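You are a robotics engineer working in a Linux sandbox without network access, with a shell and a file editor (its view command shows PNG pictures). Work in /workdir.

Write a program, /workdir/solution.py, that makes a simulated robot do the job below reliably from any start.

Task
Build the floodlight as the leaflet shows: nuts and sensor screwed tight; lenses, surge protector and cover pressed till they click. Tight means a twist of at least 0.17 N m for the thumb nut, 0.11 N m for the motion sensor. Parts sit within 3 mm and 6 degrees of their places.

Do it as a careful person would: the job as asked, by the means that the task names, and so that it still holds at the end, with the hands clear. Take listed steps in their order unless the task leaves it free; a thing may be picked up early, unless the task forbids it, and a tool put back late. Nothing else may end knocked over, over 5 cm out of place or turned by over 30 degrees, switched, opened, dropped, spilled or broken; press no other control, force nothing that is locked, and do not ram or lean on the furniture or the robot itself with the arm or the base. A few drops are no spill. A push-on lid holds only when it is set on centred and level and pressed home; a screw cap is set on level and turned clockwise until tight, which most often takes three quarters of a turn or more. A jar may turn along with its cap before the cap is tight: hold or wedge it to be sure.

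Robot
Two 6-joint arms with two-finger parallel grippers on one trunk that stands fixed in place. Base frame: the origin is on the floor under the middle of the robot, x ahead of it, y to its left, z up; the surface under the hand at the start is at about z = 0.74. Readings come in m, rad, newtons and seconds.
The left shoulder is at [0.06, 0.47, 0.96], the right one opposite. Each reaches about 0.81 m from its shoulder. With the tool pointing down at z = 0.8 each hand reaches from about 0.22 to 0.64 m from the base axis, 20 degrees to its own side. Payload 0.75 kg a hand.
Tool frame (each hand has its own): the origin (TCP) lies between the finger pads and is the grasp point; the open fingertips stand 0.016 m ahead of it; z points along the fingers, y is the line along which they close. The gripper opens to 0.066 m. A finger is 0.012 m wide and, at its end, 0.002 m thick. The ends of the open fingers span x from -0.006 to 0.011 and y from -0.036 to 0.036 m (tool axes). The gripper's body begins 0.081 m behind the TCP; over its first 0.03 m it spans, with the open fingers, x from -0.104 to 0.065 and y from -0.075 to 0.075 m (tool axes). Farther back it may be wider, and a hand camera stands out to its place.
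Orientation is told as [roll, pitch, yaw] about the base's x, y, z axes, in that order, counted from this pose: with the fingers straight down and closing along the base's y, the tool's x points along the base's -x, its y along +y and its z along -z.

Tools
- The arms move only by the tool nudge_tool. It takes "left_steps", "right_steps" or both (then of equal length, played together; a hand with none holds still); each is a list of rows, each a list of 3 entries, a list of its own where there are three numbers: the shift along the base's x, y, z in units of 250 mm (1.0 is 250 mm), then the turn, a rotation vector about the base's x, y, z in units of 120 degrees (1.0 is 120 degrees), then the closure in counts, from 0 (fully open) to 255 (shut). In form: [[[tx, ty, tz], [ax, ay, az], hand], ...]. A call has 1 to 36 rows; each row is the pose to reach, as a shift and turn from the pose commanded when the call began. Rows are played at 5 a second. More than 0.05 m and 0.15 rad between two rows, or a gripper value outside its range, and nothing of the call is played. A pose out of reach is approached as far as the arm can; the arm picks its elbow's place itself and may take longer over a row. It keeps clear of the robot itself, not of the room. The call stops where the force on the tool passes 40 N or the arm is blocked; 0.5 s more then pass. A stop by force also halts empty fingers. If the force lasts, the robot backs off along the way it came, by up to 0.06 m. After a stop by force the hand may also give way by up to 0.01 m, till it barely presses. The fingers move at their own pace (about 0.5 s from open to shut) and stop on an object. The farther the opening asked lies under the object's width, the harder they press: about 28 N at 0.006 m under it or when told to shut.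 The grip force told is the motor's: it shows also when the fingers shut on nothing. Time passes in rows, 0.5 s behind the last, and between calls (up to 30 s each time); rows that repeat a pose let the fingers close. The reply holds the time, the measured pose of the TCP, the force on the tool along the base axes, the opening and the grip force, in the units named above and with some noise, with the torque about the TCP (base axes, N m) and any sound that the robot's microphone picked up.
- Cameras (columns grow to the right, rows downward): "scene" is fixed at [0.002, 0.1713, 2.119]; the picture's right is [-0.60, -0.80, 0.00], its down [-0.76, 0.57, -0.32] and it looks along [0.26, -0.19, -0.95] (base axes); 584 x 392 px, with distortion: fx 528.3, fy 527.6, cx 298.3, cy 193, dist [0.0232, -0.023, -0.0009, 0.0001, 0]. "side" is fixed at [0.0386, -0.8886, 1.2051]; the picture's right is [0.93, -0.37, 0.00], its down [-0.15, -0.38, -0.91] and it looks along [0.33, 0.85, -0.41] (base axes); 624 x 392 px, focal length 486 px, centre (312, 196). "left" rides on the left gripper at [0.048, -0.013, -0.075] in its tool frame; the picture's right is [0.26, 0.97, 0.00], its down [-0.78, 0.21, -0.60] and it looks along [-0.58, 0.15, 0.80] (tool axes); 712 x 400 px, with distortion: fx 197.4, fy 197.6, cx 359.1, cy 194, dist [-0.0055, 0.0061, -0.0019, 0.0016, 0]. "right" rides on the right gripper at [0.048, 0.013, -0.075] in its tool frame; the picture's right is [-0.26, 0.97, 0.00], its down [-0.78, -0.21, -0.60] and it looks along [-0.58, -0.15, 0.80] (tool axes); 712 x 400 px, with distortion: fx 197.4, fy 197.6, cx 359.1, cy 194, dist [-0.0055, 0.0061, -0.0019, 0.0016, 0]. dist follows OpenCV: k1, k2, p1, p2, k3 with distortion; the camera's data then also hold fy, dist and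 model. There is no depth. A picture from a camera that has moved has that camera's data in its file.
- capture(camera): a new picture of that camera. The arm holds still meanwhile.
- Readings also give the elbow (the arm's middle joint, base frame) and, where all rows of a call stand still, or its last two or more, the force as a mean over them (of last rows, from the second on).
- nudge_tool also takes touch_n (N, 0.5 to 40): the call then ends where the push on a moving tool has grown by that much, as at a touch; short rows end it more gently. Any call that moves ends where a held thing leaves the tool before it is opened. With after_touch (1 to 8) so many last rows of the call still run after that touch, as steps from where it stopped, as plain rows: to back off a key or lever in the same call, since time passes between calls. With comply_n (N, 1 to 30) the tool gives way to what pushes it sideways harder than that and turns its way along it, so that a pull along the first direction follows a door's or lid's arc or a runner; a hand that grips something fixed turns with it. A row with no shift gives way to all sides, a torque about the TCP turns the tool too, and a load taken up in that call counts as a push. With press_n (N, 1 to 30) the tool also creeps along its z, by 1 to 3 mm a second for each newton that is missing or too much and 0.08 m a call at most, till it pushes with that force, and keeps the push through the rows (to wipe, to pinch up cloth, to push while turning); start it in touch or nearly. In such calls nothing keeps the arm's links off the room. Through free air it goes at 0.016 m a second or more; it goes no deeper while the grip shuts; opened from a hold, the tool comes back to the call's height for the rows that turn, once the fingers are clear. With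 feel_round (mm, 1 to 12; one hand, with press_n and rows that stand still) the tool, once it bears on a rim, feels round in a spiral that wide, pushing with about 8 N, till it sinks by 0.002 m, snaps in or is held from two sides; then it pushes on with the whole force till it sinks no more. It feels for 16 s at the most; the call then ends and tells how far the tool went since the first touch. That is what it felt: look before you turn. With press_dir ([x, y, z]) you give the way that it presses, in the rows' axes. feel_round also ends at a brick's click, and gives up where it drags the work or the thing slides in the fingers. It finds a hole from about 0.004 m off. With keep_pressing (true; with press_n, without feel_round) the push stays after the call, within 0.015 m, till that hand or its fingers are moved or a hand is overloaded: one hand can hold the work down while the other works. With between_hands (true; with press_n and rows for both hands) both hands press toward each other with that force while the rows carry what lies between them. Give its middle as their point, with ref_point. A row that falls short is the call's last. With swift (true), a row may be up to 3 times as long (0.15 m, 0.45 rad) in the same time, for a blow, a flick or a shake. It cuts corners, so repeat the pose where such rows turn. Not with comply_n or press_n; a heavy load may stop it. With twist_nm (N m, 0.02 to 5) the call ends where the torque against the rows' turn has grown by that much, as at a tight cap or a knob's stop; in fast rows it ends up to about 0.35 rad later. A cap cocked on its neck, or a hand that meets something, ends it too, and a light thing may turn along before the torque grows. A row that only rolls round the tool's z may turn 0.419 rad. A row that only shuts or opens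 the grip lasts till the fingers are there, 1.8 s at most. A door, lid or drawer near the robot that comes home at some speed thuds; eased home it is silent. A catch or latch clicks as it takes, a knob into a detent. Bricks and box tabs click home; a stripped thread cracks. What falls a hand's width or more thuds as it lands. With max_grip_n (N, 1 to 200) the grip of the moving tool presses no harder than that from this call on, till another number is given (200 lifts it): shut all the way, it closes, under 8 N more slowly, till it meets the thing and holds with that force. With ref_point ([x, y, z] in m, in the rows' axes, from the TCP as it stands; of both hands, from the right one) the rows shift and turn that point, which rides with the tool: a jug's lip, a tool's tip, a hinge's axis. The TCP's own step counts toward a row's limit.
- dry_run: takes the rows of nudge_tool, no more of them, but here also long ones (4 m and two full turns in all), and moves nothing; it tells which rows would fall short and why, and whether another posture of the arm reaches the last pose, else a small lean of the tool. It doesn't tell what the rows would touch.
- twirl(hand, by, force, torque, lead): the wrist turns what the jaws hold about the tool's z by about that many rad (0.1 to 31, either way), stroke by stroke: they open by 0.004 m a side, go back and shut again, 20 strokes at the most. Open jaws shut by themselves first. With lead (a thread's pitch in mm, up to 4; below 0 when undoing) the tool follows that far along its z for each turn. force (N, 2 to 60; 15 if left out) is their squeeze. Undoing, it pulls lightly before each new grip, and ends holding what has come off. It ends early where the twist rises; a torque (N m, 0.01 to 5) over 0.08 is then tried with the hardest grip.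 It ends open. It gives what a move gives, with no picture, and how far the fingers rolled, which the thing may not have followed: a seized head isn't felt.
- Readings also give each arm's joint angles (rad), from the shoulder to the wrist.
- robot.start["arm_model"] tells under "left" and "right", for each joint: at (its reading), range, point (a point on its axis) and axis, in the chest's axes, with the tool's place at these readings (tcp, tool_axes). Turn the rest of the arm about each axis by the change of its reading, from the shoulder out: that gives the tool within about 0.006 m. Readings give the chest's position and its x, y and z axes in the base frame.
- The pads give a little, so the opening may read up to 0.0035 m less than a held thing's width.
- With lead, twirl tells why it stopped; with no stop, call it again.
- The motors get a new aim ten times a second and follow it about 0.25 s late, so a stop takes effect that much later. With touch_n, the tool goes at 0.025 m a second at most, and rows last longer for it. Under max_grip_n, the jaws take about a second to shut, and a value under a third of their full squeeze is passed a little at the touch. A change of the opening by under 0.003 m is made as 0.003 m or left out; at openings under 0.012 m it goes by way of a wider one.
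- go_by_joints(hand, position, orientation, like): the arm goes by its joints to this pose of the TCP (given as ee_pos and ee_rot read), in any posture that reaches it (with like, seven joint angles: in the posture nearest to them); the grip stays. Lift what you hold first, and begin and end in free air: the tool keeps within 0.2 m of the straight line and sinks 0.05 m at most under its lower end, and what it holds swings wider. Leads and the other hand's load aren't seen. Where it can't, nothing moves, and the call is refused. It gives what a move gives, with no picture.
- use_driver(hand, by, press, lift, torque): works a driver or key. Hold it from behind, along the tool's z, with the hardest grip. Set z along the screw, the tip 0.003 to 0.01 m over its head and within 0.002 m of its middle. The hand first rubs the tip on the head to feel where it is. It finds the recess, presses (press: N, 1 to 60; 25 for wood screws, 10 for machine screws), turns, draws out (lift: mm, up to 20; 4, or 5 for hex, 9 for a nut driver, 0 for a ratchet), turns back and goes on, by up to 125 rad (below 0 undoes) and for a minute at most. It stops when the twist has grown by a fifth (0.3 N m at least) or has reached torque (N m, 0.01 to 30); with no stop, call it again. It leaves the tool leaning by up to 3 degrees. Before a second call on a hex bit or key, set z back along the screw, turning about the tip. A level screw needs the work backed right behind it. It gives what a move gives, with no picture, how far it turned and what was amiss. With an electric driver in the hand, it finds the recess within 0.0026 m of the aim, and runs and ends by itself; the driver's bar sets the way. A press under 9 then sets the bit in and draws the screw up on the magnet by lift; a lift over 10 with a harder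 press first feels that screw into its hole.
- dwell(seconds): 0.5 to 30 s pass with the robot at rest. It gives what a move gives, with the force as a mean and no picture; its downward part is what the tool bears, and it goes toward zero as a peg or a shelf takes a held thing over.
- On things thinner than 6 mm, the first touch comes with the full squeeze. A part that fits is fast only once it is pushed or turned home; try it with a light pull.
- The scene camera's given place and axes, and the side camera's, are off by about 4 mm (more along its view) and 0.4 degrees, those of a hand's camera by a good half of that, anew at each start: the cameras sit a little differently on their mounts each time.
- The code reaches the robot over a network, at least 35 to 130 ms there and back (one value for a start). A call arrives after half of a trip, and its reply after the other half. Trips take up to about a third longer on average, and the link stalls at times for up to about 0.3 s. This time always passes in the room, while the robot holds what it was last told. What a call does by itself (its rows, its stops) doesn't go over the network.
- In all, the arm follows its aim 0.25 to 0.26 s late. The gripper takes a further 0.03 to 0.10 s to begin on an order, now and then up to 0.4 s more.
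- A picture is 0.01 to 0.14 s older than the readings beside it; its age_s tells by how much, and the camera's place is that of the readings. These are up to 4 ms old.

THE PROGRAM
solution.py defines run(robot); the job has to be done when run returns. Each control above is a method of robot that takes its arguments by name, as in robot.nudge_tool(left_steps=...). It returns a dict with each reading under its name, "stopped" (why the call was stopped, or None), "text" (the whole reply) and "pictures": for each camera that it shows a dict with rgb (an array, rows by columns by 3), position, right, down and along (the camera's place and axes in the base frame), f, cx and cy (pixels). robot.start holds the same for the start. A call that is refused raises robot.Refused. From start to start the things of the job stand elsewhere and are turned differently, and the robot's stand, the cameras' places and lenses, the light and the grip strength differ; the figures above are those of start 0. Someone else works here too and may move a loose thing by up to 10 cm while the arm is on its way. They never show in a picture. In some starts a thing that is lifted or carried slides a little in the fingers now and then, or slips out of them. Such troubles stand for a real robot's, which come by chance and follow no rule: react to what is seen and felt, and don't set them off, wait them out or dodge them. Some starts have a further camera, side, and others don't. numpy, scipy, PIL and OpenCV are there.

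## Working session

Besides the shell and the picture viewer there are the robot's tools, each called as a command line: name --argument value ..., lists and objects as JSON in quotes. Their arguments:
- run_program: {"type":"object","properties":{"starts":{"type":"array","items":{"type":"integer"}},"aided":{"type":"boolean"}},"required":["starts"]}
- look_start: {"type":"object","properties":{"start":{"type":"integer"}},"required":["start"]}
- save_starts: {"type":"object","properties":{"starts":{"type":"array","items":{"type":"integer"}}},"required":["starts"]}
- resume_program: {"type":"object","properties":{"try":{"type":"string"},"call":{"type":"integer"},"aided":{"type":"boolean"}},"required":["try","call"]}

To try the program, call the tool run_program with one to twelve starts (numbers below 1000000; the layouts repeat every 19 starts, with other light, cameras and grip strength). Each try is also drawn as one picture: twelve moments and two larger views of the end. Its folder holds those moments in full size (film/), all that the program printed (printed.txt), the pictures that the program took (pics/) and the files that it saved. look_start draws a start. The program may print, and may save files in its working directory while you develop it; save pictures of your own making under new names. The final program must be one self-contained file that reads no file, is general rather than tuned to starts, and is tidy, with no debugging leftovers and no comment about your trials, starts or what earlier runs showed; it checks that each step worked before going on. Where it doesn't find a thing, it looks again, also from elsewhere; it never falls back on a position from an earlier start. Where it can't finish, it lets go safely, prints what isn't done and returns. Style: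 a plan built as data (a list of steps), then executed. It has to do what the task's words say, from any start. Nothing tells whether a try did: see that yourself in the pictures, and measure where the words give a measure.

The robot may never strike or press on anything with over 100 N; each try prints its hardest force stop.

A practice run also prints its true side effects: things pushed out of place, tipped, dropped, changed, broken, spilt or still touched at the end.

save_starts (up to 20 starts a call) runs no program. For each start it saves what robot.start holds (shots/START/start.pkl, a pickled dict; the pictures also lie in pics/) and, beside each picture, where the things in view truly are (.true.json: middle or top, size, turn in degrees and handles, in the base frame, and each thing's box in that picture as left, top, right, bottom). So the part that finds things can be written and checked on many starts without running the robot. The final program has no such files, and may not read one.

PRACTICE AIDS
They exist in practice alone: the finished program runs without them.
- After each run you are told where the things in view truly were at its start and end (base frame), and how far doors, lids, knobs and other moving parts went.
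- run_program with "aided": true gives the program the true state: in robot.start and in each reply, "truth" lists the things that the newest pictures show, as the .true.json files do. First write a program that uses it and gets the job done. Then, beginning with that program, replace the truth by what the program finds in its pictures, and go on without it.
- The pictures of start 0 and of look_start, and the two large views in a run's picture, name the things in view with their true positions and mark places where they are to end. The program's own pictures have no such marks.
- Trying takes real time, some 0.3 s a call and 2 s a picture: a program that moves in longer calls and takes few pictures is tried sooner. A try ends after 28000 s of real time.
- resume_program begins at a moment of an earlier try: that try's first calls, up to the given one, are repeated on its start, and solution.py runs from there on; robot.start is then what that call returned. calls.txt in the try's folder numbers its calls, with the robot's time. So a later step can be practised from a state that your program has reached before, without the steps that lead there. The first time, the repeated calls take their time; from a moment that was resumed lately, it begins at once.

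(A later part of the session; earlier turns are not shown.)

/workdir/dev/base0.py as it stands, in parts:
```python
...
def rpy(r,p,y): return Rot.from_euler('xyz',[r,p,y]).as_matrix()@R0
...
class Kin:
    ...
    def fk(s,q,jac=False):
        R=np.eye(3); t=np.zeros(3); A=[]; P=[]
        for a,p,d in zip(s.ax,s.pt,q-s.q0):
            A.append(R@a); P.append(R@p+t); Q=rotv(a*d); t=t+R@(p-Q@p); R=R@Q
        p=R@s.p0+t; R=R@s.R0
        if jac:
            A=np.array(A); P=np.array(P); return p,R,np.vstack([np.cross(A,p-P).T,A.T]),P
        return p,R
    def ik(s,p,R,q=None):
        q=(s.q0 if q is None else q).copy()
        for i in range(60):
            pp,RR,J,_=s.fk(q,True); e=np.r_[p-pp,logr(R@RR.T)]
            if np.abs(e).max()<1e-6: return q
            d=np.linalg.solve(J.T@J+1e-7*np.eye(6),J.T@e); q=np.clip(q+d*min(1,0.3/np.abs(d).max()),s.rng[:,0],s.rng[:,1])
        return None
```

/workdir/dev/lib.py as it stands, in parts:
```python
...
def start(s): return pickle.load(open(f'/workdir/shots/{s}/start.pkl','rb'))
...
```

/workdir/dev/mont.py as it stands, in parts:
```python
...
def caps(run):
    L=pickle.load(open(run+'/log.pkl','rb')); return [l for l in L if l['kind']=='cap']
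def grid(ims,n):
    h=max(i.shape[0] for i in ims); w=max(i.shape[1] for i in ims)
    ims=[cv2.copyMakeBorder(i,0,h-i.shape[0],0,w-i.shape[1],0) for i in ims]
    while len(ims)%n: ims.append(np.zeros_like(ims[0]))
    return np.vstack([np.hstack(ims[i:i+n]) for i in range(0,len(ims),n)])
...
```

View /workdir/start0/pics/000_scene.png

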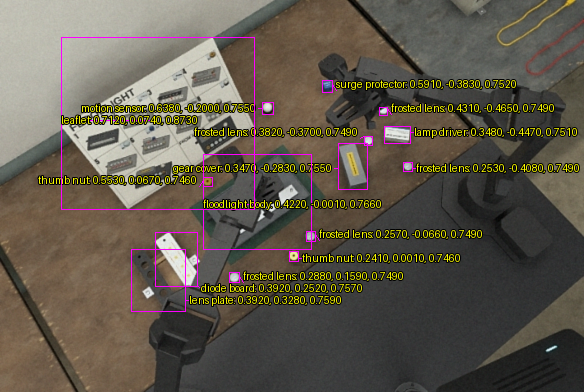

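View /workdir/start0/pics/000_side.png

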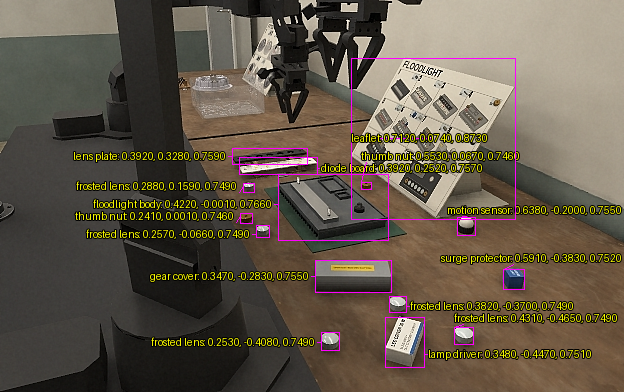

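View /workdir/start0/pics/000_left.png

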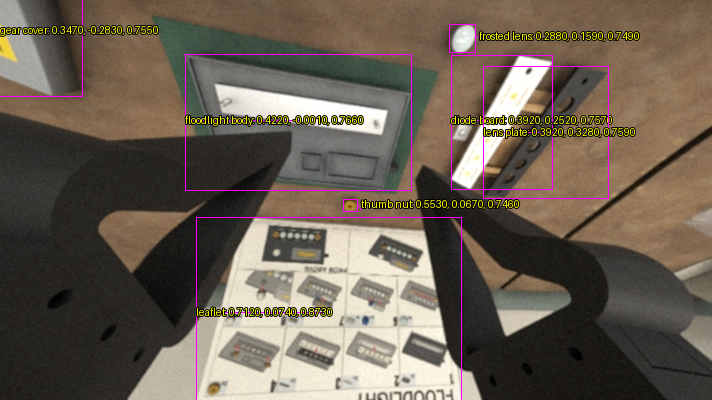

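```bash
cd /workdir && cat dev/mont.py dev/t2.py && cat layouts.txt | head -80 && ls runs runs/005_start0 && python3 -c "
import pickle
s=pickle.load(open('shots/0/start.pkl','rb'))
for k,v in s.items():
    if k!='pictures': print(k,v)
print({k:v for k,v in s['pictures']['left'].items() if k!='rgb'})
"; cat shots/0/pics/*scene*.true.json | head -c 1500
```

```text
import sys,pickle,cv2,numpy as np
def caps(run):
    L=pickle.load(open(run+'/log.pkl','rb')); return [l for l in L if l['kind']=='cap']
def grid(ims,n):
    h=max(i.shape[0] for i in ims); w=max(i.shape[1] for i in ims)
    ims=[cv2.copyMakeBorder(i,0,h-i.shape[0],0,w-i.shape[1],0) for i in ims]
    while len(ims)%n: ims.append(np.zeros_like(ims[0]))
    return np.vstack([np.hstack(ims[i:i+n]) for i in range(0,len(ims),n)])
def bgr(c): return np.ascontiguousarray(c['o']['pictures'][c['cam']]['rgb'][:,:,::-1])
from lib import *
from scipy.optimize import minimize
def fs(opening,x):
    c=[(x[0],0,15.5),(-1.2,0,15.5),(x[1],0,-50),(x[0],x[2],15.5),(x[3],x[4],-25),(x[3],0,-25),(-1.2,x[2],15.5)]
    root=[(x_,y,z) for x_,z in ((-11,-50),(-11,-90),(33,-90),(33,-50),(16,-25)) for y in (0,26 if z<-30 else 12)]
    h=[]
    for s in (-1,1):
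        a,b=((np.array(p)+(0,opening/2,0))*(1,s,1) for p in (c,root)); h+=[Hull(a,42,(a[0:2],a[1:3],a[3:5])),Hull(b,42)]
    return h
V=[]
for s in (0,2,3,4,5,7,8):
    for n in ('left','right'):
        v=View(start(s)['pictures'][n]); v.pose=nominal_mount(n); f=v.fit(finger_shape(66.1),pose(),spread(2.5,2.5,2.5,.05,.05,.05))
        if f.score>.93: V.append([v,66.1,f.pose])
C=[c for c in caps('runs/004_start0') if c['tag']=='finger']
for i in (1,2,5,6):
    n=C[i]['cam']; v=View(C[i]['o']['pictures'][n]); v.pose=nominal_mount(n); V.append([v,[66.1,40,22.1][i%4],pose((1,-2,-.7) if n=='left' else (3.1,-.66,-2.85))])
x=np.array([8.8,-11.3,1.5,18.4,14.])
for it,r in enumerate((8,8,6,5,4,3,3,2,2)):
    A=[];B=[]
    for k,(v,w,T) in enumerate(V):
        e=v.edges(fs(w,x),T,[]); off,st=v.measure(e,r); 
        def near(xx):
            segs=[s for h in fs(w,xx) for s in h.edges]; Q=[a+np.clip((e.points-a)@(b-a)/((b-a)@(b-a)),0,1)[:,None]*(b-a) for a,b in segs]
            Q=np.array(Q); return Q[np.linalg.norm(Q-e.points,axis=2).argmin(0),np.arange(len(e.points))]
        K=np.array([((near(x+d)-e.points)*e.slopes[:,:3]).sum(1)/.01 for d in np.eye(5)*.01]).T
        J=np.zeros((len(off),5+6*len(V))); J[:,:5]=K; J[:,5+6*k:11+6*k]=e.slopes; A.append(J); B.append(np.c_[off,st])
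    A=np.vstack(A); off,st=np.vstack(B).T; d=np.zeros(A.shape[1]); P=np.diag([.01]*5+[.01,.01,.01,5e4,5e4,5e4]*len(V)); cur=np.r_[np.zeros(5),np.ravel([twist(T) for _,_,T in V])]
    for _ in range(8):
        w=st**2/(st**2+100)/(1+(4*(off-A@d)/r)**2); d=np.linalg.solve(A.T@(A*w[:,None])+P,A.T@(w*off)-P@cur)
    x+=d[:5]
    for k in range(len(V)): V[k][2]=V[k][2]@untwist(d[5+6*k:11+6*k])
    print(x,np.median(abs(off-A@d)))
for v,w,T in V: print(w,twist(T)*[1,1,1,57,57,57])
cv2.imwrite('v/a.png',grid([draw(v,[(fs(w,x),T)],sc=1) for v,w,T in (V[0],V[-1])],2))
START 0 ['scene', 'right', 'left', 'side'] [0.3498, 0.039, 0.9569] [0.3386, -0.2445, 1.0761] [-0.0, 0.0, 0.9599] [('scene', (392, 584, 3), 528.3), ('right', (400, 712, 3), 197.4), ('left', (400, 712, 3), 197.4), ('side', (392, 624, 3), 486.4)]
    diode board [0.392, 0.252, 0.757] [0.2, 0.044, 0.003] 0.0 0 siscrile
    floodlight body [0.422, -0.001, 0.766] [0.268, 0.15, 0.047] -90.0 0 siscrile
    frosted lens [0.253, -0.408, 0.749] [0.024, 0.024, 0.018] 67.0 0 siscrile
    frosted lens [0.257, -0.066, 0.749] [0.024, 0.024, 0.018] 4.0 0 siscrile
    frosted lens [0.288, 0.159, 0.749] [0.024, 0.024, 0.018] 27.0 0 siscrile
    frosted lens [0.382, -0.37, 0.749] [0.024, 0.024, 0.018] 159.0 0 siscrile
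    frosted lens [0.431, -0.465, 0.749] [0.024, 0.024, 0.018] -112.0 0 siscrile
    gear cover [0.347, -0.283, 0.755] [0.121, 0.048, 0.03] 158.0 0 siscrile
    lamp driver [0.348, -0.447, 0.751] [0.07, 0.036, 0.022] 45.0 0 siscrile
    leaflet [0.712, 0.074, 0.873] [0.42, 0.193, 0.265] -91.0 0 siscrile
    lens plate [0.392, 0.328, 0.759] [0.2, 0.04, 0.006] 0.0 0 siscrile
    motion sensor [0.638, -0.2, 0.755] [0.032, 0.032, 0.029] 79.0 0 siscrile
    surge protector [0.591, -0.383, 0.752] [0.024, 0.024, 0.024] -111.0 0 siscrile
    thumb nut [0.241, 0.001, 0.746] [0.025, 0.025, 0.013] -111.0 0 siscrile
    thumb nut [0.553, 0.067, 0.746] [0.025, 0.025, 0.013] -136.0 0 siscrile
START 1 ['scene', 'right', 'left', 'side'] [0.3647, 0.2024, 1.0343] [0.3253, -0.1348, 1.0069] [0.0, 0.0001, 0.96] [('scene', (392, 584, 3), 528.3), ('right', (400, 712, 3), 197.4), ('left', (400, 712, 3), 197.4), ('side', (392, 624, 3), 538.5)]
    diode board [0.392, 0.352, 0.757] [0.2, 0.044, 0.003] 0.0 0 siscrile
    floodlight body [0.422, 0.099, 0.766] [0.268, 0.15, 0.047] -90.0 0 siscrile
    frosted lens [0.263, 0.047, 0.749] [0.024, 0.024, 0.018] -90.0 0 siscrile
    frosted lens [0.292, -0.111, 0.749] [0.024, 0.024, 0.018] 100.0 0 siscrile
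    frosted lens [0.343, -0.116, 0.749] [0.024, 0.024, 0.018] -175.0 0 siscrile
    frosted lens [0.383, -0.274, 0.749] [0.024, 0.024, 0.018] -174.0 0 siscrile
    frosted lens [0.614, -0.136, 0.749] [0.024, 0.024, 0.018] 103.0 0 siscrile
    gear cover [0.476, -0.184, 0.755] [0.121, 0.048, 0.03] -113.0 0 siscrile
    lamp driver [0.456, -0.37, 0.751] [0.07, 0.036, 0.022] 161.0 0 siscrile
    lens plate [0.392, 0.428, 0.759] [0.2, 0.04, 0.006] 0.0 0 siscrile
    motion sensor [0.234, -0.08, 0.755] [0.032, 0.032, 0.029] 114.0 0 siscrile
    surge protector [0.383, -0.381, 0.752] [0.024, 0.024, 0.024] -43.0 0 siscrile
    thumb nut [0.26, 0.1, 0.746] [0.025, 0.025, 0.013] 97.0 0 siscrile
    thumb nut [0.571, 0.079, 0.746] [0.025, 0.025, 0.013] -22.0 0 siscrile
START 2 ['scene', 'right', 'left', 'side'] [0.3615, 0.2095, 1.0238] [0.3351, -0.1095, 1.0179] [0.0001, 0.0, 0.9599] [('scene', (392, 584, 3), 422.9), ('right', (400, 712, 3), 197.4), ('left', (400, 712, 3), 197.4), ('side', (392, 624, 3), 538.5)]
    diode board [0.395, 0.357, 0.757] [0.2, 0.044, 0.003] 0.0 0 siscrile
    floodlight body [0.422, 0.099, 0.766] [0.268, 0.15, 0.047] -90.0 0 siscrile
    frosted lens [0.239, 0.133, 0.749] [0.024, 0.024, 0.018] -146.0 0 siscrile
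    frosted lens [0.266, 0.074, 0.749] [0.024, 0.024, 0.018] -7.0 0 siscrile
    frosted lens [0.274, -0.153, 0.749] [0.024, 0.024, 0.018] -96.0 0 siscrile
    frosted lens [0.407, -0.189, 0.749] [0.024, 0.024, 0.018] -26.0 0 siscrile
    frosted lens [0.524, -0.135, 0.749] [0.024, 0.024, 0.018] 159.0 0 siscrile
    gear cover [0.608, -0.235, 0.755] [0.121, 0.048, 0.03] -95.0 0 siscrile
    lamp driver [0.435, -0.123, 0.751] [0.07, 0.036, 0.022] -19.0 0 siscrile
    leaflet [0.703, 0.143, 0.873] [0.42, 0.193, 0.265] -95.0 0 siscrile
    lens plate [0.392, 0.428, 0.759] [0.2, 0.04, 0.006] 0.0 0 siscrile
    motion sensor [0.35, -0.174, 0.755] [0.032, 0.032, 0.029] -38.0 0 siscrile
    surge protector [0.383, -0.298, 0.752] [0.024, 0.024, 0.024] 173.0 0 siscrile
    thumb nut [0.225, -0.084, 0.746] [0.025, 0.025, 0.013] -168.0 0 siscrile
    thumb nut [0.274, -0.043, 0.746] [0.025, 0.025, 0.013] -2.0 0 siscrile
START 3 ['scene', 'right', 'left', 'side'] [0.2777, 0.0794, 1.0792] [0.3675, -0.1974, 1.0399] [-0.0, -0.0001, 0.9602] [('scene', (392, 584, 3), 528.3), ('right', (400, 712, 3), 197.4), ('left', (400, 712, 3), 197.4), ('side', (392, 624, 3), 538.5)]
    diode board [0.392, 0.252, 0.757] [0.2, 0.044, 0.003] 0.0 0 siscrile
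    floodlight body [0.422, -0.001, 0.766] [0.268, 0.15, 0.047] -90.0 0 siscrile
    frosted lens [0.244, -0.069, 0.749] [0.024, 0.024, 0.018] -103.0 0 siscrile
    frosted lens [0.29, 0.024, 0.749] [0.024, 0.024, 0.018] -33.0 0 siscrile
    frosted lens [0.303, -0.239, 0.749] [0.024, 0.024, 0.018] 100.0 0 siscrile
    frosted lens [0.309, 0.085, 0.749] [0.024, 0.024, 0.018] 141.0 0 siscrile
    frosted lens [0.313, -0.427, 0.749] [0.024, 0.024, 0.018] -40.0 0 siscrile
    gear cover [0.602, -0.333, 0.755] [0.121, 0.048, 0.03] 70.0 0 siscrile
    lamp driver [0.423, -0.269, 0.751] [0.07, 0.036, 0.022] -42.0 0 siscrile
    lens plate [0.392, 0.328, 0.759] [0.2, 0.04, 0.006] 0.0 0 siscrile
    motion sensor [0.619, -0.183, 0.755] [0.032, 0.032, 0.029] 61.0 0 siscrile
    surge protector [0.298, -0.366, 0.752] [0.024, 0.024, 0.024] 135.0 0 siscrile
    thumb nut [0.237, 0.004, 0.746] [0.025, 0.025, 0.013] 136.0 0 siscrile
    thumb nut [0.254, 0.113, 0.746] [0.025, 0.025, 0.013] -46.0 0 siscrile
START 4 ['scene', 'right', 'left', 'side'] [0.3727, 0.2804, 1.016] [0.3482, -0.0545, 1.0216] [-0.0, -0.0001, 0.96] [('scene', (392, 584, 3), 398.9), ('right', (400, 712, 3), 197.4), ('left', (400, 712, 3), 197.4), ('side', (392, 624, 3), 523.8)]
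    diode board [0.392, 0.352, 0.757] [0.2, 0.044, 0.003] 0.0 0 siscrile
    floodlight body [0.422, 0.099, 0.766] [0.268, 0.15, 0.047] -90.0 0 siscrile
    frosted lens [0.226, 0.111, 0.749] [0.024, 0.024, 0.018] -19.0 0 siscrile
    frosted lens [0.272, -0.375, 0.749] [0.024, 0.024, 0.018] 100.0 0 siscrile
    frosted lens [0.277, 0.104, 0.749] [0.024, 0.024, 0.018] 61.0 0 siscrile
    frosted lens [0.285, -0.033, 0.749] [0.024, 0.024, 0.018] 59.0 0 siscrile
    frosted lens [0.565, 0.114, 0.749] [0.024, 0.024, 0.018] 130.0 0 siscrile
    gear cover [0.43, -0.177, 0.755] [0.121, 0.048, 0.03] -87.0 0 siscrile
    lamp driver [0.34, -0.334, 0.751] [0.07, 0.036, 0.022] 167.0 0 siscrile
    leaflet [0.735, 0.144, 0.873] [0.42, 0.193, 0.265] -87.0 0 siscrile
    lens plate [0.389, 0.415, 0.759] [0.2, 0.04, 0.006] 0.0 0 siscrile
    motion sensor [0.414, -0.323, 0.755] [0.032, 0.032, 0.029] -106.0 0 siscrile
    surge protector [0.228, -0.029, 0.752] [0.024, 0.024, 0.024] -15.0 0 siscrile
    thumb nut [0.268, 0.205, 0.746] [0.025, 0.025, 0.013] -18.0 0 siscrile
    thumb nut [0.463, 0.297, 0.746] [0.025, 0.025, 0.013] 33.0 0 siscrile
START 5 ['scene', 'right', 'left', 'side'] [0.3321, 0.1188, 1.0349] [0.3118, -0.1655, 1.0636] [0.0, 0.0, 0.9601] [('scene', (392, 584, 3), 528.3), ('right', (400, 712, 3), 197.4), ('left', (400, 712, 3), 197.4), ('side', (392, 624, 3), 538.5)]
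    diode board [0.392, 0.302, 0.757] [0.2, 0.044, 0.003] 0.0 0 siscrile
runs:
002_start0
003_start0
004_start0
005_start0

runs/005_start0:
calls.txt
film
film.png
log.pkl
pics
printed.txt
solution.py
stopped None
text clock: 0.0
left_ee_pos: [0.3498, 0.039, 0.9569]
left_ee_rot: [0.014, 0.009, -0.006]
left_contact_force: [0.4, -0.3, 0.1]
left_torque: [0.04, 0.02, -0.01]
left_gripper_width: 0.0661
left_grip_force: 0.0
left_joint angles: [0.979, 0.621, 0.0, 0.993, 0.0, 1.545, 0.974]
left_elbow: [0.1841, 0.2852, 1.1692]
right_ee_pos: [0.3386, -0.2445, 1.0761]
right_ee_rot: [-0.009, 0.01, 0.002]
right_contact_force: [0.1, -0.2, 0.0]
right_torque: [0.01, 0.06, 0.02]
right_gripper_width: 0.0661
right_grip_force: 0.0
right_joint angles: [0.681, 0.007, 0.0, 1.51, 0.0, 1.639, 0.677]
right_elbow: [0.1079, -0.4312, 1.26]
chest position: [-0.0, 0.0, 0.9599]
chest axes: [[1.0, -0.0002, 0.0], [0.0002, 1.0, 0.0], [0.0, 0.0, 1.0]]
clock 0.0
left_ee_pos [0.3498, 0.039, 0.9569]
left_ee_rot [0.014, 0.009, -0.006]
left_contact_force [0.4, -0.3, 0.1]
left_torque [0.04, 0.02, -0.01]
left_gripper_width 0.0661
left_grip_force 0.0
left_joint angles [0.979, 0.621, 0.0, 0.993, 0.0, 1.545, 0.974]
left_elbow [0.1841, 0.2852, 1.1692]
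right_ee_pos [0.3386, -0.2445, 1.0761]
right_ee_rot [-0.009, 0.01, 0.002]
right_contact_force [0.1, -0.2, 0.0]
right_torque [0.01, 0.06, 0.02]
right_gripper_width 0.0661
right_grip_force 0.0
right_joint angles [0.681, 0.007, 0.0, 1.51, 0.0, 1.639, 0.677]
right_elbow [0.1079, -0.4312, 1.26]
chest position [-0.0, 0.0, 0.9599]
chest axes [[1.0, -0.0002, 0.0], [0.0002, 1.0, 0.0], [0.0, 0.0, 1.0]]
arm_model {'left': {'at': [0.97913, 0.62081, 0.0, 0.99292, -0.00017, 1.54497, 0.97389], 'range': [[-3.05433, 3.05433], [-1.81514, 1.22173], [0.0, 0.0], [0.03491, 3.10669], [-3.05433, 3.05433], [-1.8326, 2.19911], [-3.05433, 3.05433]], 'point': [[0.06, 0.47, -0.0481], [0.06, 0.47, 0.0], [0.06, 0.47, 0.0], [0.1843, 0.2849, 0.2094], [0.2958, 0.1191, 0.2008], [0.3515, 0.0362, 0.1965], [0.3505, 0.0377, 0.0918]], 'axis': [[0.0, 0.0, -1.0], [0.83, 0.5577, 0.0], [0.0, 0.0, 0.0], [0.83, 0.5577, 0.0], [-0.5572, 0.8293, 0.043], [0.83, 0.5577, 0.0002], [0.0094, -0.0144, 0.9999]], 'slides': [False, False, False, False, False, False, False], 'tcp': [0.3497, 0.039, -0.0032], 'tool_axes': [[-1.0, 0.0045, 0.0087], [0.0046, 0.9999, 0.0144], [-0.0086, 0.0144, -0.9999]]}, 'right': {'at': [0.67998, 0.00768, 0.0, 1.50901, 0.00087, 1.63904, 0.67754], 'range': [[-3.05433, 3.05433], [-1.81514, 1.22173], [0.0, 0.0], [0.03491, 3.10669], [-3.05433, 3.05433], [-1.8326, 2.19911], [-3.05433, 3.05433]], 'point': [[0.06, -0.47, -0.048], [0.06, -0.47, 0.0], [0.06, -0.47, 0.0], [0.1081, -0.4311, 0.2995], [0.2634, -0.3055, 0.3103], [0.341, -0.2427, 0.3157], [0.3398, -0.2436, 0.211]], 'axis': [[0.0, 0.0, 1.0], [-0.6288, 0.7776, 0.0], [0.0, 0.0, 0.0], [-0.6288, 0.7776, 0.0], [0.7765, 0.6279, 0.0541], [-0.6288, 0.7776, 0.0008], [-0.0115, -0.0082, -0.9999]], 'slides': [False, False, False, False, False, False, False], 'tcp':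 [0.3388, -0.2444, 0.116], 'tool_axes': [[-0.9999, -0.0016, 0.0107], [-0.0017, 1.0, -0.0082], [-0.0107, -0.0082, -0.9999]]}}
{'position': array([0.3021, 0.0257, 1.032 ]), 'right': array([-0.2517,  0.9677,  0.0163]), 'down': array([0.7806, 0.1931, 0.5945]), 'along': array([ 0.5721,  0.1624, -0.804 ]), 'f': 197.4, 'cx': 359.1, 'cy': 194.0, 'fy': 197.6, 'dist': array([-0.0055,  0.0061, -0.0019,  0.0016,  0.    ]), 'model': 'radial', 'age_s': 0.031}
{"time_s": 0.0, "things": [{"name": "diode board", "centre": [0.392, 0.252, 0.757], "size": [0.2, 0.044, 0.003], "yaw": 0.0, "tilt": 0, "foot_top_z": [0.756, 0.759], "box": [155, 232, 197, 286]}, {"name": "lens plate", "centre": [0.392, 0.328, 0.759], "size": [0.2, 0.04, 0.006], "yaw": 0.0, "tilt": 0, "foot_top_z": [0.756, 0.762], "box": [131, 249, 185, 311]}, {"name": "lamp driver", "centre": [0.348, -0.447, 0.751], "size": [0.07, 0.036, 0.022], "yaw": 45.0, "tilt": 0, "foot_top_z": [0.74, 0.762], "box": [384, 126, 410, 143]}, {"name": "thumb nut", "centre": [0.241, 0.001, 0.746], "size": [0.025, 0.025, 0.013], "yaw": -111.0, "tilt": 0, "foot_top_z": [0.74, 0.753], "box": [289, 251, 298, 261]}, {"name": "thumb nut", "centre": [0.553, 0.067, 0.746], "size": [0.025, 0.025, 0.013], "yaw": -136.0, "tilt": 0, "foot_top_z": [0.74, 0.753], "box": [203, 177, 212, 186]}, {"name": "frosted lens", "centre": [0.288, 0.159, 0.749], "size": [0.024, 0.024, 0.018], "yaw": 27.0, "tilt": 0, "foot_top_z": [0.74, 0.758], "box": [229, 272, 239, 282]}, {"name": "frosted lens", "centre": [0.382, -0.37, 0.749], "size": [0.024, 0.024, 0.018], "yaw": 159.0, "tilt": 0, "foot_top_z": [0.74, 0.758], "box": [364, 136, 372, 145]}, {"name": "frosted lens", "centre": [0.253, -0.408, 0.749], "size": [0.024, 0.024, 0.018], "yaw": 67.0, "tilt": 0, "foot_top_z": [0.74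, 0.758], "box": [403, 162, 412, 171]}, {"name": "frosted lens", "centre": [0.257, -0.066, 0.749], "size": [0.024, 0.024, 0.018], "yaw": 4.0, "til
```

```bash
cd /workdir && cat > dev/t3.py <<'E'
from lib import *
C=[c for c in caps('runs/005_start0') if c['tag']=='side']
ims=[]
for c in C:
    im=c['o']['pictures'][c['cam']]['rgb'][::-1,::-1,::-1]
    im=(255*(im/255.)**.7).astype(np.uint8)
    ims.append(cv2.resize(im[130:330,230:480],None,fx=2,fy=2,interpolation=cv2.INTER_CUBIC))
cv2.imwrite('v/a.png',grid(ims,4))
print([c['tag'] for c in caps('runs/002_start0')],[c['tag'] for c in caps('runs/003_start0')],[c['tag'] for c in caps('runs/004_start0')])
E
python3 dev/t3.py
```

```text
['leaf', 'leaf', 'leaf', 'leaf', 'leaf', 'leaf', 'leaf', 'leaf', 'leaf', 'leaf', 'body', 'body', 'body', 'body', 'body', 'body', 'body', 'scene', 'side', 'part', 'part', 'part', 'part', 'part', 'part', 'part', 'part', 'part'] ['scene', 'body', 'body', 'body', 'body', 'body', 'body', 'body', 'body', 'body', 'body', 'body', 'body', 'body', 'body', 'body', 'body', 'body', 'body', 'body', 'body', 'body', 'body', 'body', 'body', 'body', 'body', 'body', 'body', 'body', 'body', 'body', 'body', 'body', 'body', 'body', 'body', 'body', 'body', 'body', 'body', 'body', 'body', 'body', 'body', 'body', 'body', 'body', 'body', 'body', 'body', 'body', 'body', 'body', 'body', 'body', 'body', 'body', 'body', 'body', 'body', 'body', 'body'] ['finger', 'finger', 'finger', 'finger', 'press', 'press', 'press', 'press', 'finger', 'finger', 'finger', 'finger', 'press', 'press', 'press', 'press']
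```

View /workdir/v/a.png

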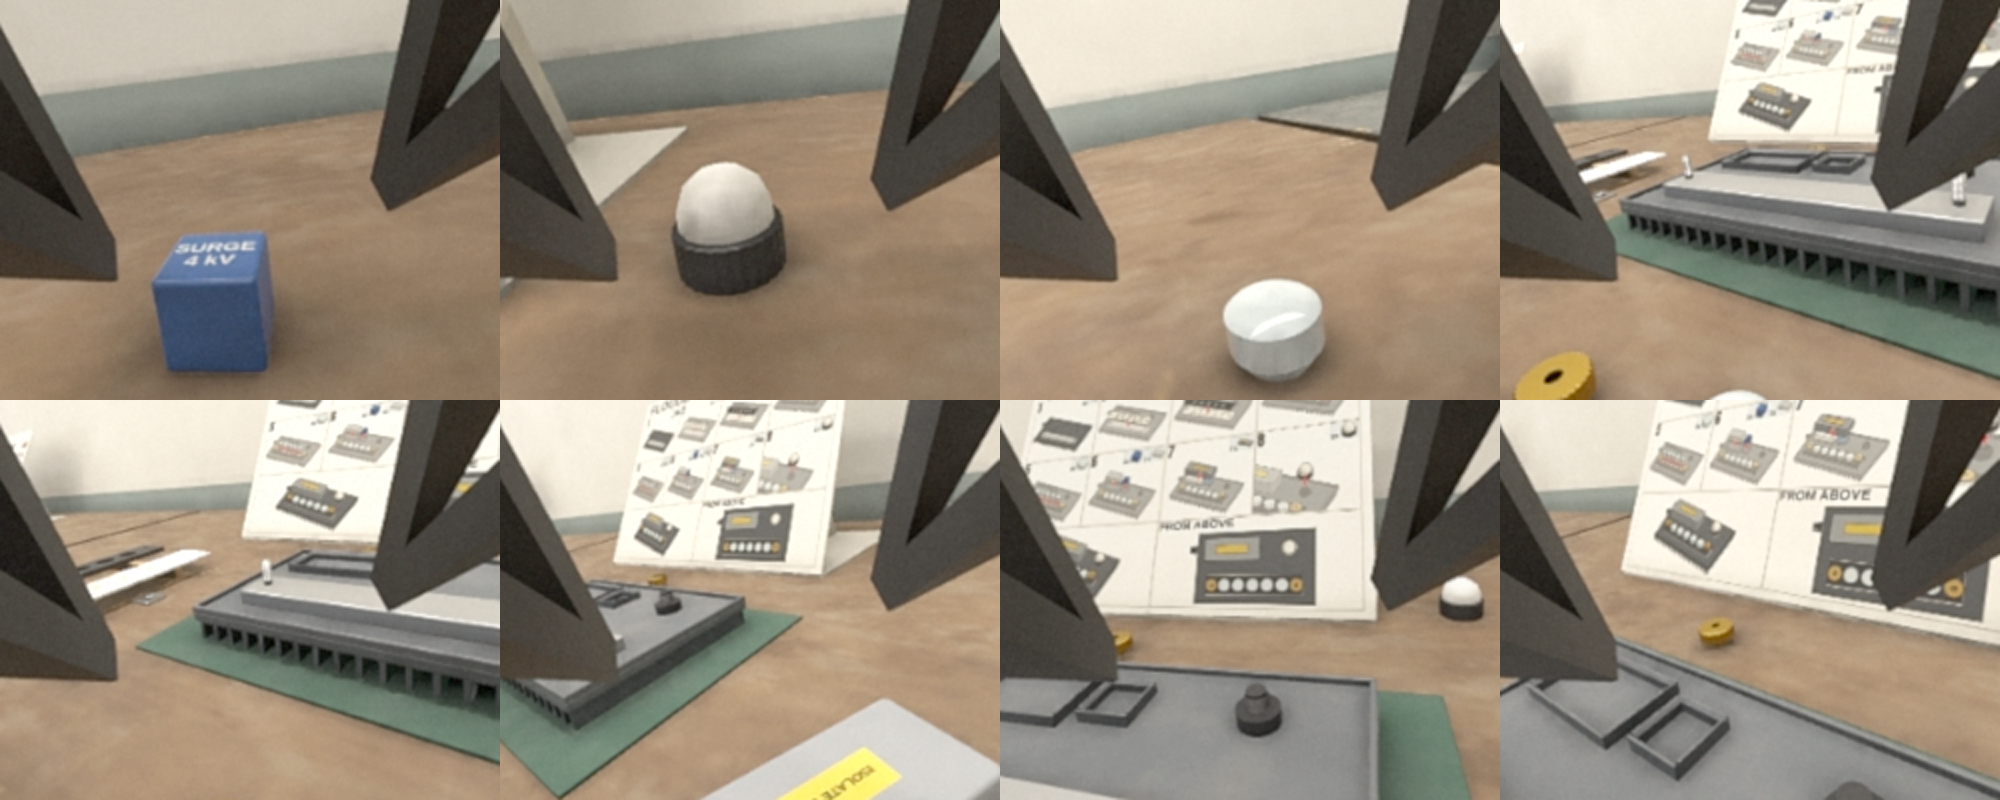

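```bash
cd /workdir && cat dev/e3.py && cat > dev/t4.py <<'E'
import sys; sys.path.insert(0,'dev')
from base0 import *
np.set_printoptions(suppress=True,linewidth=220,precision=2)
st=pickle.load(open('shots/0/start.pkl','rb'))
K={n:Kin(st,n) for n in ('left','right')}
for run in ('005',):
    L=[l for l in pickle.load(open(f'runs/{run}_start0/log.pkl','rb')) if l['kind']=='go']
    print(L[1]['o']['text'])
    for l in L[:14]:
        n=l['arm']; o=l['o']; k=K[n]; q=np.array(o[n+'_joint angles'])[k.J]
        q2=k.ik(np.array(o[n+'_ee_pos']),rpy(*o[n+'_ee_rot']),q); qc=k.ik(l['p'],l['R'],q)
        if qc is None: continue
        p,R,J,P=k.fk(q2,True); W=np.r_[o[n+'_contact_force'],o[n+'_torque']]
        print(n[0],(q2-q)*1000,(q2-qc)*1000,J.T@W)
E
python3 dev/t4.py
```

```text
def jump(a,p,rot):
    o=a.r.go_by_joints(hand=a.n,position=list(p),orientation=list(np.radians(rot))); a.p=np.array(p,float); a.R=rpyd(*rot)
    LOG.append(dict(kind='go',arm=a.n,p=a.p,R=a.R,g=a.g,o={k:v for k,v in o.items() if k!='pictures'})); print('JUMP',o['clock'],o[a.n+'_ee_pos'],o[a.n+'_ee_rot'],o['stopped'],o['text'].split('\n')[0]); return o
def run(robot):
    A={n:Arm(robot,n) for n in ('left','right')}
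    try:
        jump(A['right'],[0.3,-0.45,1.0],[0,0,0]); jump(A['left'],[0.3,0.45,1.0],[0,0,0])
        for n,sg in (('left',1),('right',-1)):
            a=A[n]
            a.go([0.35,0.55*sg,0.86],rpyd(0,0,0)) if n=='left' else a.go([0.5,-0.3,0.83],rpyd(0,0,0))
            for g in (0,100,170,255):
                a.go(g=g,hold=3); a.cap('finger')
            a.go([0.4,0.3*sg,0.9])
            p0=np.array([0.385,0.05*sg,0.83]); a.go(p0,rpyd(0,0,-70*sg)); 
            for i in range(3): a.go(hold=4)
            for ax,seq in ((2,[2,4,6,8,10,12,14,17,20,18,16,14,12,10,8,6,3,0]),(0,[1,2,3,4,6,5,4,3,2,0]),(1,[1,2,3,4,6,5,4,3,2,0])):
                for d in seq: a.go(p0+np.eye(3)[ax]*d/1000)
            for z in (0.80,0.79,0.78,0.77,0.76,0.75):
                o=a.go([*p0[:2],z],step=0.005,hold=2); a.cap('press')
                if o['stopped'] or o[n+'_contact_force'][2]>22: break
            a.go(p0,hold=2); a.cap('press')
            o=a.go([*p0[:2],0.75],step=0.01,touch_n=6); print(o['text'])
            a.p=np.array(o[n+'_ee_pos']); a.go(hold=3); a.go(p0+[0,0,.03]); a.go(p0)
            a.go([*p0[:2],0.80])
            o=a.go(hold=20,press_n=10); print(o['text'])
            a.go(hold=3); a.go(p0+[0,0,.06]); a.go(p0+[0,0,.03])
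            jump(a,[0.3,0.45*sg,1.0],[0,0,0])
    finally: save()
clock: 7.8
left_ee_pos: [0.299, 0.4491, 0.9961]
left_ee_rot: [0.0, 0.016, -0.005]
left_contact_force: [5.4, -1.4, 2.2]
left_mean force: [6.47, -0.87, 2.28]
left_torque: [-0.08, 0.29, 0.06]
left_gripper_width: 0.0661
left_grip_force: 0.1
left_joint angles: [0.086, -0.358, 0.0, 2.15, 0.002, 1.365, 0.08]
left_elbow: [0.011, 0.474, 1.262]
right_ee_pos: [0.5705, -0.3852, 0.7819]
right_ee_rot: [-0.007, -0.69, 0.0]
right_contact_force: [-2.1, 0.0, 4.6]
right_mean force: [-2.51, -0.28, 3.62]
right_torque: [-0.15, -0.1, -0.31]
right_gripper_width: 0.0661
right_grip_force: 0.2
right_joint angles: [0.222, 0.583, 0.0, 1.923, -1.84, 0.154, 2.014]
right_elbow: [0.2699, -0.423, 1.1781]
right joints allow a turn about the tool's z of: [1.047, -5.061]
chest position: [-0.0, 0.0, 0.9599]
chest axes: [[1.0, 0.0, 0.0], [0.0, 1.0, 0.0], [0.0, 0.0, 1.0]]
r [ 0.7  -0.19 -0.02 -6.31  1.18  6.53] [-6.48  4.88 13.38  3.82  5.68 -6.24] [-0.93 -0.93  1.83  0.14  1.25  0.09]
r [-0.79  0.73 -0.3   0.52 -1.61 -0.23] [ -2.01   5.21   0.09  31.85   3.   -32.29] [-0.13 -2.08 -0.64  0.11  0.44  0.14]
r [ 0.56  0.25 -0.54  1.29  2.52  0.71] [  2.38  31.32  10.86 -14.58   2.02   6.94] [-0.25  3.52  2.07  0.01  0.32 -0.11]
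r [ 0.09  1.34 -0.35  1.52  0.31 -1.23] [ 2.69 11.28 13.98 -6.99 -1.33  5.01] [-0.33  0.83  3.7  -0.02  1.8  -0.08]
r [-0.45 -0.65 -0.48  7.56  0.54 -9.25] [ 2.13  0.17 12.21  6.13  4.72 -6.49] [-0.13 -2.63 -1.65  0.08 -0.34  0.14]
r [ 1.53  0.72 -1.1  -3.98  1.94  3.54] [ 2.12 29.66 18.23 -6.48  3.31  4.79] [ 0.71  4.09  2.46  0.11  0.54 -0.07]
r [-0.34 -0.2   0.55  0.06  0.69 -0.23] [  4.59  19.28  -4.54  32.12  -3.04 -27.81] [ 0.83 -0.   -3.07 -0.19 -0.41  0.07]
r [ 0.04  0.7  -1.4   1.57  0.25 -1.36] [  3.03   0.83  -0.81  20.59 -15.71 -16.72] [ 0.02 -1.63 -0.36  0.09  0.2   0.12]
r [ 0.64 -0.66 -0.85  4.69  0.35 -4.05] [ -0.43  20.82  13.06 -15.25  -0.38  -3.63] [ 0.54  1.28  1.21  0.05 -0.29 -0.03]
r [-0.11 -0.06  0.61 -2.64  0.35  3.75] [ -3.42   8.8   13.73 -21.49   0.48  17.63] [-0.11  0.23  2.79  0.18  0.68 -0.08]
r [ 0.31 -1.25  0.56  1.99 -1.54 -2.23] [  -3.98 -113.97   -2.25  353.89  -74.24 -364.78] [-0.2  -1.34 -1.5  -0.01  0.12  0.11]
r [ 1.33 -0.31  0.23 -5.27  0.08  5.95] [   0.02  -80.46  -14.65  445.88   56.22 -461.17] [-0.34  2.5   1.57  0.06  0.04 -0.06]
r [ 0.81 -0.32  0.1  -0.39  0.43  1.53] [   1.08  -85.86   -7.23  241.04   62.44 -253.92] [-0.84  0.41  3.13  0.18  1.18 -0.1 ]
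r [ 0.99 -0.63 -0.73  0.23  2.1   0.6 ] [   1.24 -128.21   -1.38  453.39    7.57 -460.45] [-0.45 -1.58 -1.29 -0.1   0.41  0.07]
```

```bash
cd /workdir && cat > dev/t4.py <<'E'
import sys; sys.path.insert(0,'dev')
from base0 import *
np.set_printoptions(suppress=True,linewidth=220,precision=2,formatter={'float':lambda x:'%6.2f'%x})
st=pickle.load(open('shots/0/start.pkl','rb'))
K={n:Kin(st,n) for n in ('left','right')}
for run in ('004',):
    L=[l for l in pickle.load(open(f'runs/{run}_start0/log.pkl','rb')) if l['kind']=='go']
    for l in L[2:56]:
        n=l['arm']; o=l['o']; k=K[n]; q=np.array(o[n+'_joint angles'])[k.J]
        q2=k.ik(np.array(o[n+'_ee_pos']),rpy(*o[n+'_ee_rot']),q); qc=k.ik(l['p'],l['R'],q)
        if qc is None: continue
        p,R,J,P=k.fk(q2,True); W=np.r_[o.get(n+'_mean force',o[n+'_contact_force']),o[n+'_torque']]
        print(n[0],(l['p']*1000).round().astype(int),(q2-qc)*1000,J.T@W,n+'_mean force' in o)
E
python3 dev/t4.py
```

```text
l [350 550 860] [  0.74   2.24   8.27   0.14   8.17   3.69] [  0.08   0.65   2.85   0.19   1.73   0.08] False
l [350 550 860] [ -0.60   4.87   7.43   0.10   6.38   2.37] [ -0.01   0.39   2.58   0.13   1.71   0.06] True
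l [350 550 860] [  0.09   4.44   7.49  -2.41   2.09  -0.30] [  0.23   0.00   1.73  -0.03   1.07  -0.07] True
l [350 550 860] [ -0.99   5.26   6.39  -2.47   2.36  -3.35] [  0.24   0.19   2.15  -0.01   1.23  -0.06] True
l [350 550 860] [ -0.90   5.53   6.04  -2.47   2.45  -3.26] [  0.11  -0.10   1.06  -0.09   0.74  -0.04] True
l [400 300 900] [  2.87   5.37  13.67  -0.04  -3.39  -2.16] [  0.07   0.69   3.16  -0.09   1.54  -0.06] False
l [385  50 830] [  3.00   3.77  20.15  -1.05  -7.46   5.15] [  0.31   0.62   3.52   0.24   2.49   0.04] False
l [385  50 830] [  2.76   5.95  17.08  -1.10  -6.57   2.92] [  0.19   1.18   4.10   0.19   2.71   0.03] True
l [385  50 830] [  2.61   6.17  16.65  -1.10  -6.37   2.78] [  0.08   1.13   3.92   0.18   2.56   0.08] True
l [385  50 830] [  2.39   7.56  14.37  -1.10  -5.47   2.56] [  0.10   1.00   3.51   0.16   2.28   0.07] True
l [385  50 832] [  2.84  10.02  14.72  -2.06  -5.42   3.35] [  0.26   1.84   4.12   0.14   2.39   0.06] False
l [385  50 834] [  1.61  12.69   8.19  -1.11  -1.27  -0.22] [  0.17   1.44   4.32  -0.06   2.78  -0.04] False
l [385  50 836] [  1.64  15.57   9.53  -1.76  -3.58   0.05] [  0.41   1.01   2.07   0.02   1.10  -0.04] False
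l [385  50 838] [  1.55  18.38   9.96  -1.00  -2.41   0.71] [ -0.17   1.98   3.31  -0.15   1.69   0.00] False
l [385  50 840] [  1.58  20.79  12.18  -1.32  -6.08   0.86] [ -0.11   1.61   1.54  -0.17   0.36  -0.05] False
l [385  50 842] [  1.49  23.55  12.73  -0.59  -4.97   0.56] [  0.36   1.30   0.92   0.03  -0.02  -0.02] False
l [385  50 844] [  1.83  25.57  15.06  -1.18  -4.25   1.14] [  0.43   2.32   1.65   0.02   0.15  -0.04] False
l [385  50 847] [  1.44  29.58  16.79  -0.15  -6.52   0.45] [  0.07   3.23   2.20  -0.06   0.18   0.01] False
l [385  50 850] [  1.31  32.59  12.51  -0.79  -3.35   0.54] [  0.31   2.95   1.85   0.01   0.00  -0.02] False
l [385  50 848] [  1.04  28.76  11.54  -0.16  -0.46   0.05] [ -0.21   0.47  -2.03  -0.13  -1.73   0.00] False
l [385  50 846] [  2.02  27.54   6.02  -1.85   4.73   0.54] [  0.33   0.40  -1.05   0.02  -0.87  -0.02] False
l [385  50 844] [  1.20  24.06   5.06   0.45   5.67  -0.04] [  0.34   0.83   0.54  -0.00   0.28  -0.05] False
l [385  50 842] [  0.88  20.49   4.58   0.03   4.34  -0.28] [ -0.52  -1.16  -1.54  -0.32  -0.57  -0.06] False
l [385  50 840] [  1.36  19.95  -1.22  -1.00   7.21   0.51] [  0.05  -1.02  -2.06  -0.10  -1.08  -0.01] False
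l [385  50 838] [  1.63  15.56   1.30  -1.08   2.76   0.77] [  0.56  -1.39  -1.96   0.12  -0.84  -0.02] False
l [385  50 836] [  1.55  13.88   1.99  -1.08   3.75   0.70] [  0.01  -2.03  -2.53  -0.07  -1.01   0.01] False
l [385  50 833] [  1.24   9.57  -0.24  -0.48   5.22   0.17] [  0.12  -1.94  -1.05   0.01   0.18   0.01] False
l [385  50 830] [  1.20   6.92   1.22  -0.49   6.40   0.13] [  0.04  -2.25  -1.19  -0.07   0.20  -0.01] False
l [386  50 830] [  3.08   8.85   6.18  -0.78   3.64   1.13] [  0.11  -0.58   1.55  -0.01   1.74   0.01] False
l [387  50 830] [  4.18   6.78  11.52  -0.79   0.36   2.24] [  0.05   1.00   3.30  -0.04   2.28   0.00] False
l [388  50 830] [  2.72   4.42  16.35  -0.85  -2.11   0.80] [ -0.17   0.03   2.19  -0.09   2.00  -0.01] False
l [389  50 830] [  1.27   6.63  18.59   0.81  -4.99  -0.22] [ -0.11   1.07   3.49  -0.10   2.37  -0.01] False
l [391  50 830] [  3.69   6.17  16.51  -0.25  -5.91   1.55] [ -0.13   1.58   4.63  -0.07   3.00   0.01] False
l [390  50 830] [  2.19   9.30  10.21  -0.59  -1.80   0.17] [  0.22  -0.46   0.63   0.04   0.69  -0.01] False
l [389  50 830] [  0.71  11.63   5.80  -0.59   0.29  -1.31] [  0.03   0.09   1.82  -0.08   1.42  -0.02] False
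l [388  50 830] [ -0.76  14.09   1.50  -0.59   2.13  -2.78] [ -0.08  -0.68  -0.69  -0.10  -0.38   0.01] False
l [387  50 830] [ -2.10  16.16  -2.42  -0.59   3.98  -4.12] [  0.26  -0.28  -0.21   0.02  -0.12  -0.04] False
l [385  50 830] [ -4.18  21.14  -2.08   1.22   6.54  -4.78] [ -0.09  -1.44  -3.13  -0.05  -1.80   0.00] False
l [385  51 830] [ -3.18  25.85  -2.61   1.27   8.69  -3.74] [ -0.29  -0.75  -3.21  -0.22  -2.15  -0.08] False
l [385  52 830] [ -0.99  27.49   0.11  -0.37   5.92  -0.96] [  0.19  -0.86  -3.51  -0.01  -2.35  -0.02] False
l [385  53 830] [  0.17  30.53  -5.27  -0.37   8.27   0.20] [  0.00  -0.86  -3.47  -0.08  -2.33  -0.04] False
l [385  54 830] [  1.58  31.31   1.31  -0.69   1.86   1.74] [ -0.28  -0.70  -3.96  -0.16  -2.79  -0.02] False
l [385  56 830] [  3.66  37.68  -3.70  -0.35   5.87   2.75] [ -0.07  -0.52  -4.53  -0.04  -3.30   0.04] False
l [385  55 830] [  2.23  34.78   1.78  -0.36   3.29   1.32] [ -0.00  -0.24  -4.25  -0.05  -3.20   0.01] False
l [385  54 830] [  1.06  31.61   7.04  -0.36   1.20   0.16] [ -0.07   1.94   0.96  -0.08  -0.21  -0.06] False
l [385  53 830] [ -0.37  27.40  13.90   0.29  -3.35  -1.53] [  0.23   2.78   1.65   0.04  -0.00   0.01] False
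l [385  52 830] [ -1.98  25.97  13.99   0.56  -2.96  -4.25] [ -0.11   2.13   1.94  -0.14   0.49  -0.04] False
l [385  50 830] [ -4.16  18.87  10.59   0.56  -1.95  -4.52] [ -0.51   2.09   3.11  -0.21   1.49  -0.02] False
l [385  50 800] [ -2.65   4.43   4.28  -0.90   3.63  -1.52] [  0.02  -2.15  -1.44  -0.06  -0.05  -0.03] True
l [385  50 790] [ -2.68  -1.56   3.11  -0.23   8.89  -1.84] [ -0.17  -5.25  -2.22  -0.02   0.65   0.03] True
l [385  50 780] [ -2.86 -18.48   0.06   0.40  23.79  -3.31] [ -0.19  -9.31  -1.07  -0.09   3.35  -0.05] True
l [385  50 830] [ -2.01  36.58   9.62  -0.51   0.93  -1.77] [ -0.06   3.12   0.95  -0.10  -0.80  -0.05] True
l [385  50 750] [ -2.59 -100.04 -15.52   0.23 137.69  -2.90] [  0.32  -0.87  -2.64   0.06  -1.87  -0.01] False
l [384  54 807] [  0.19  16.63 -31.88  -0.43  39.29   0.16] [ -0.08  -0.24  -1.21  -0.12  -1.04  -0.04] True
```

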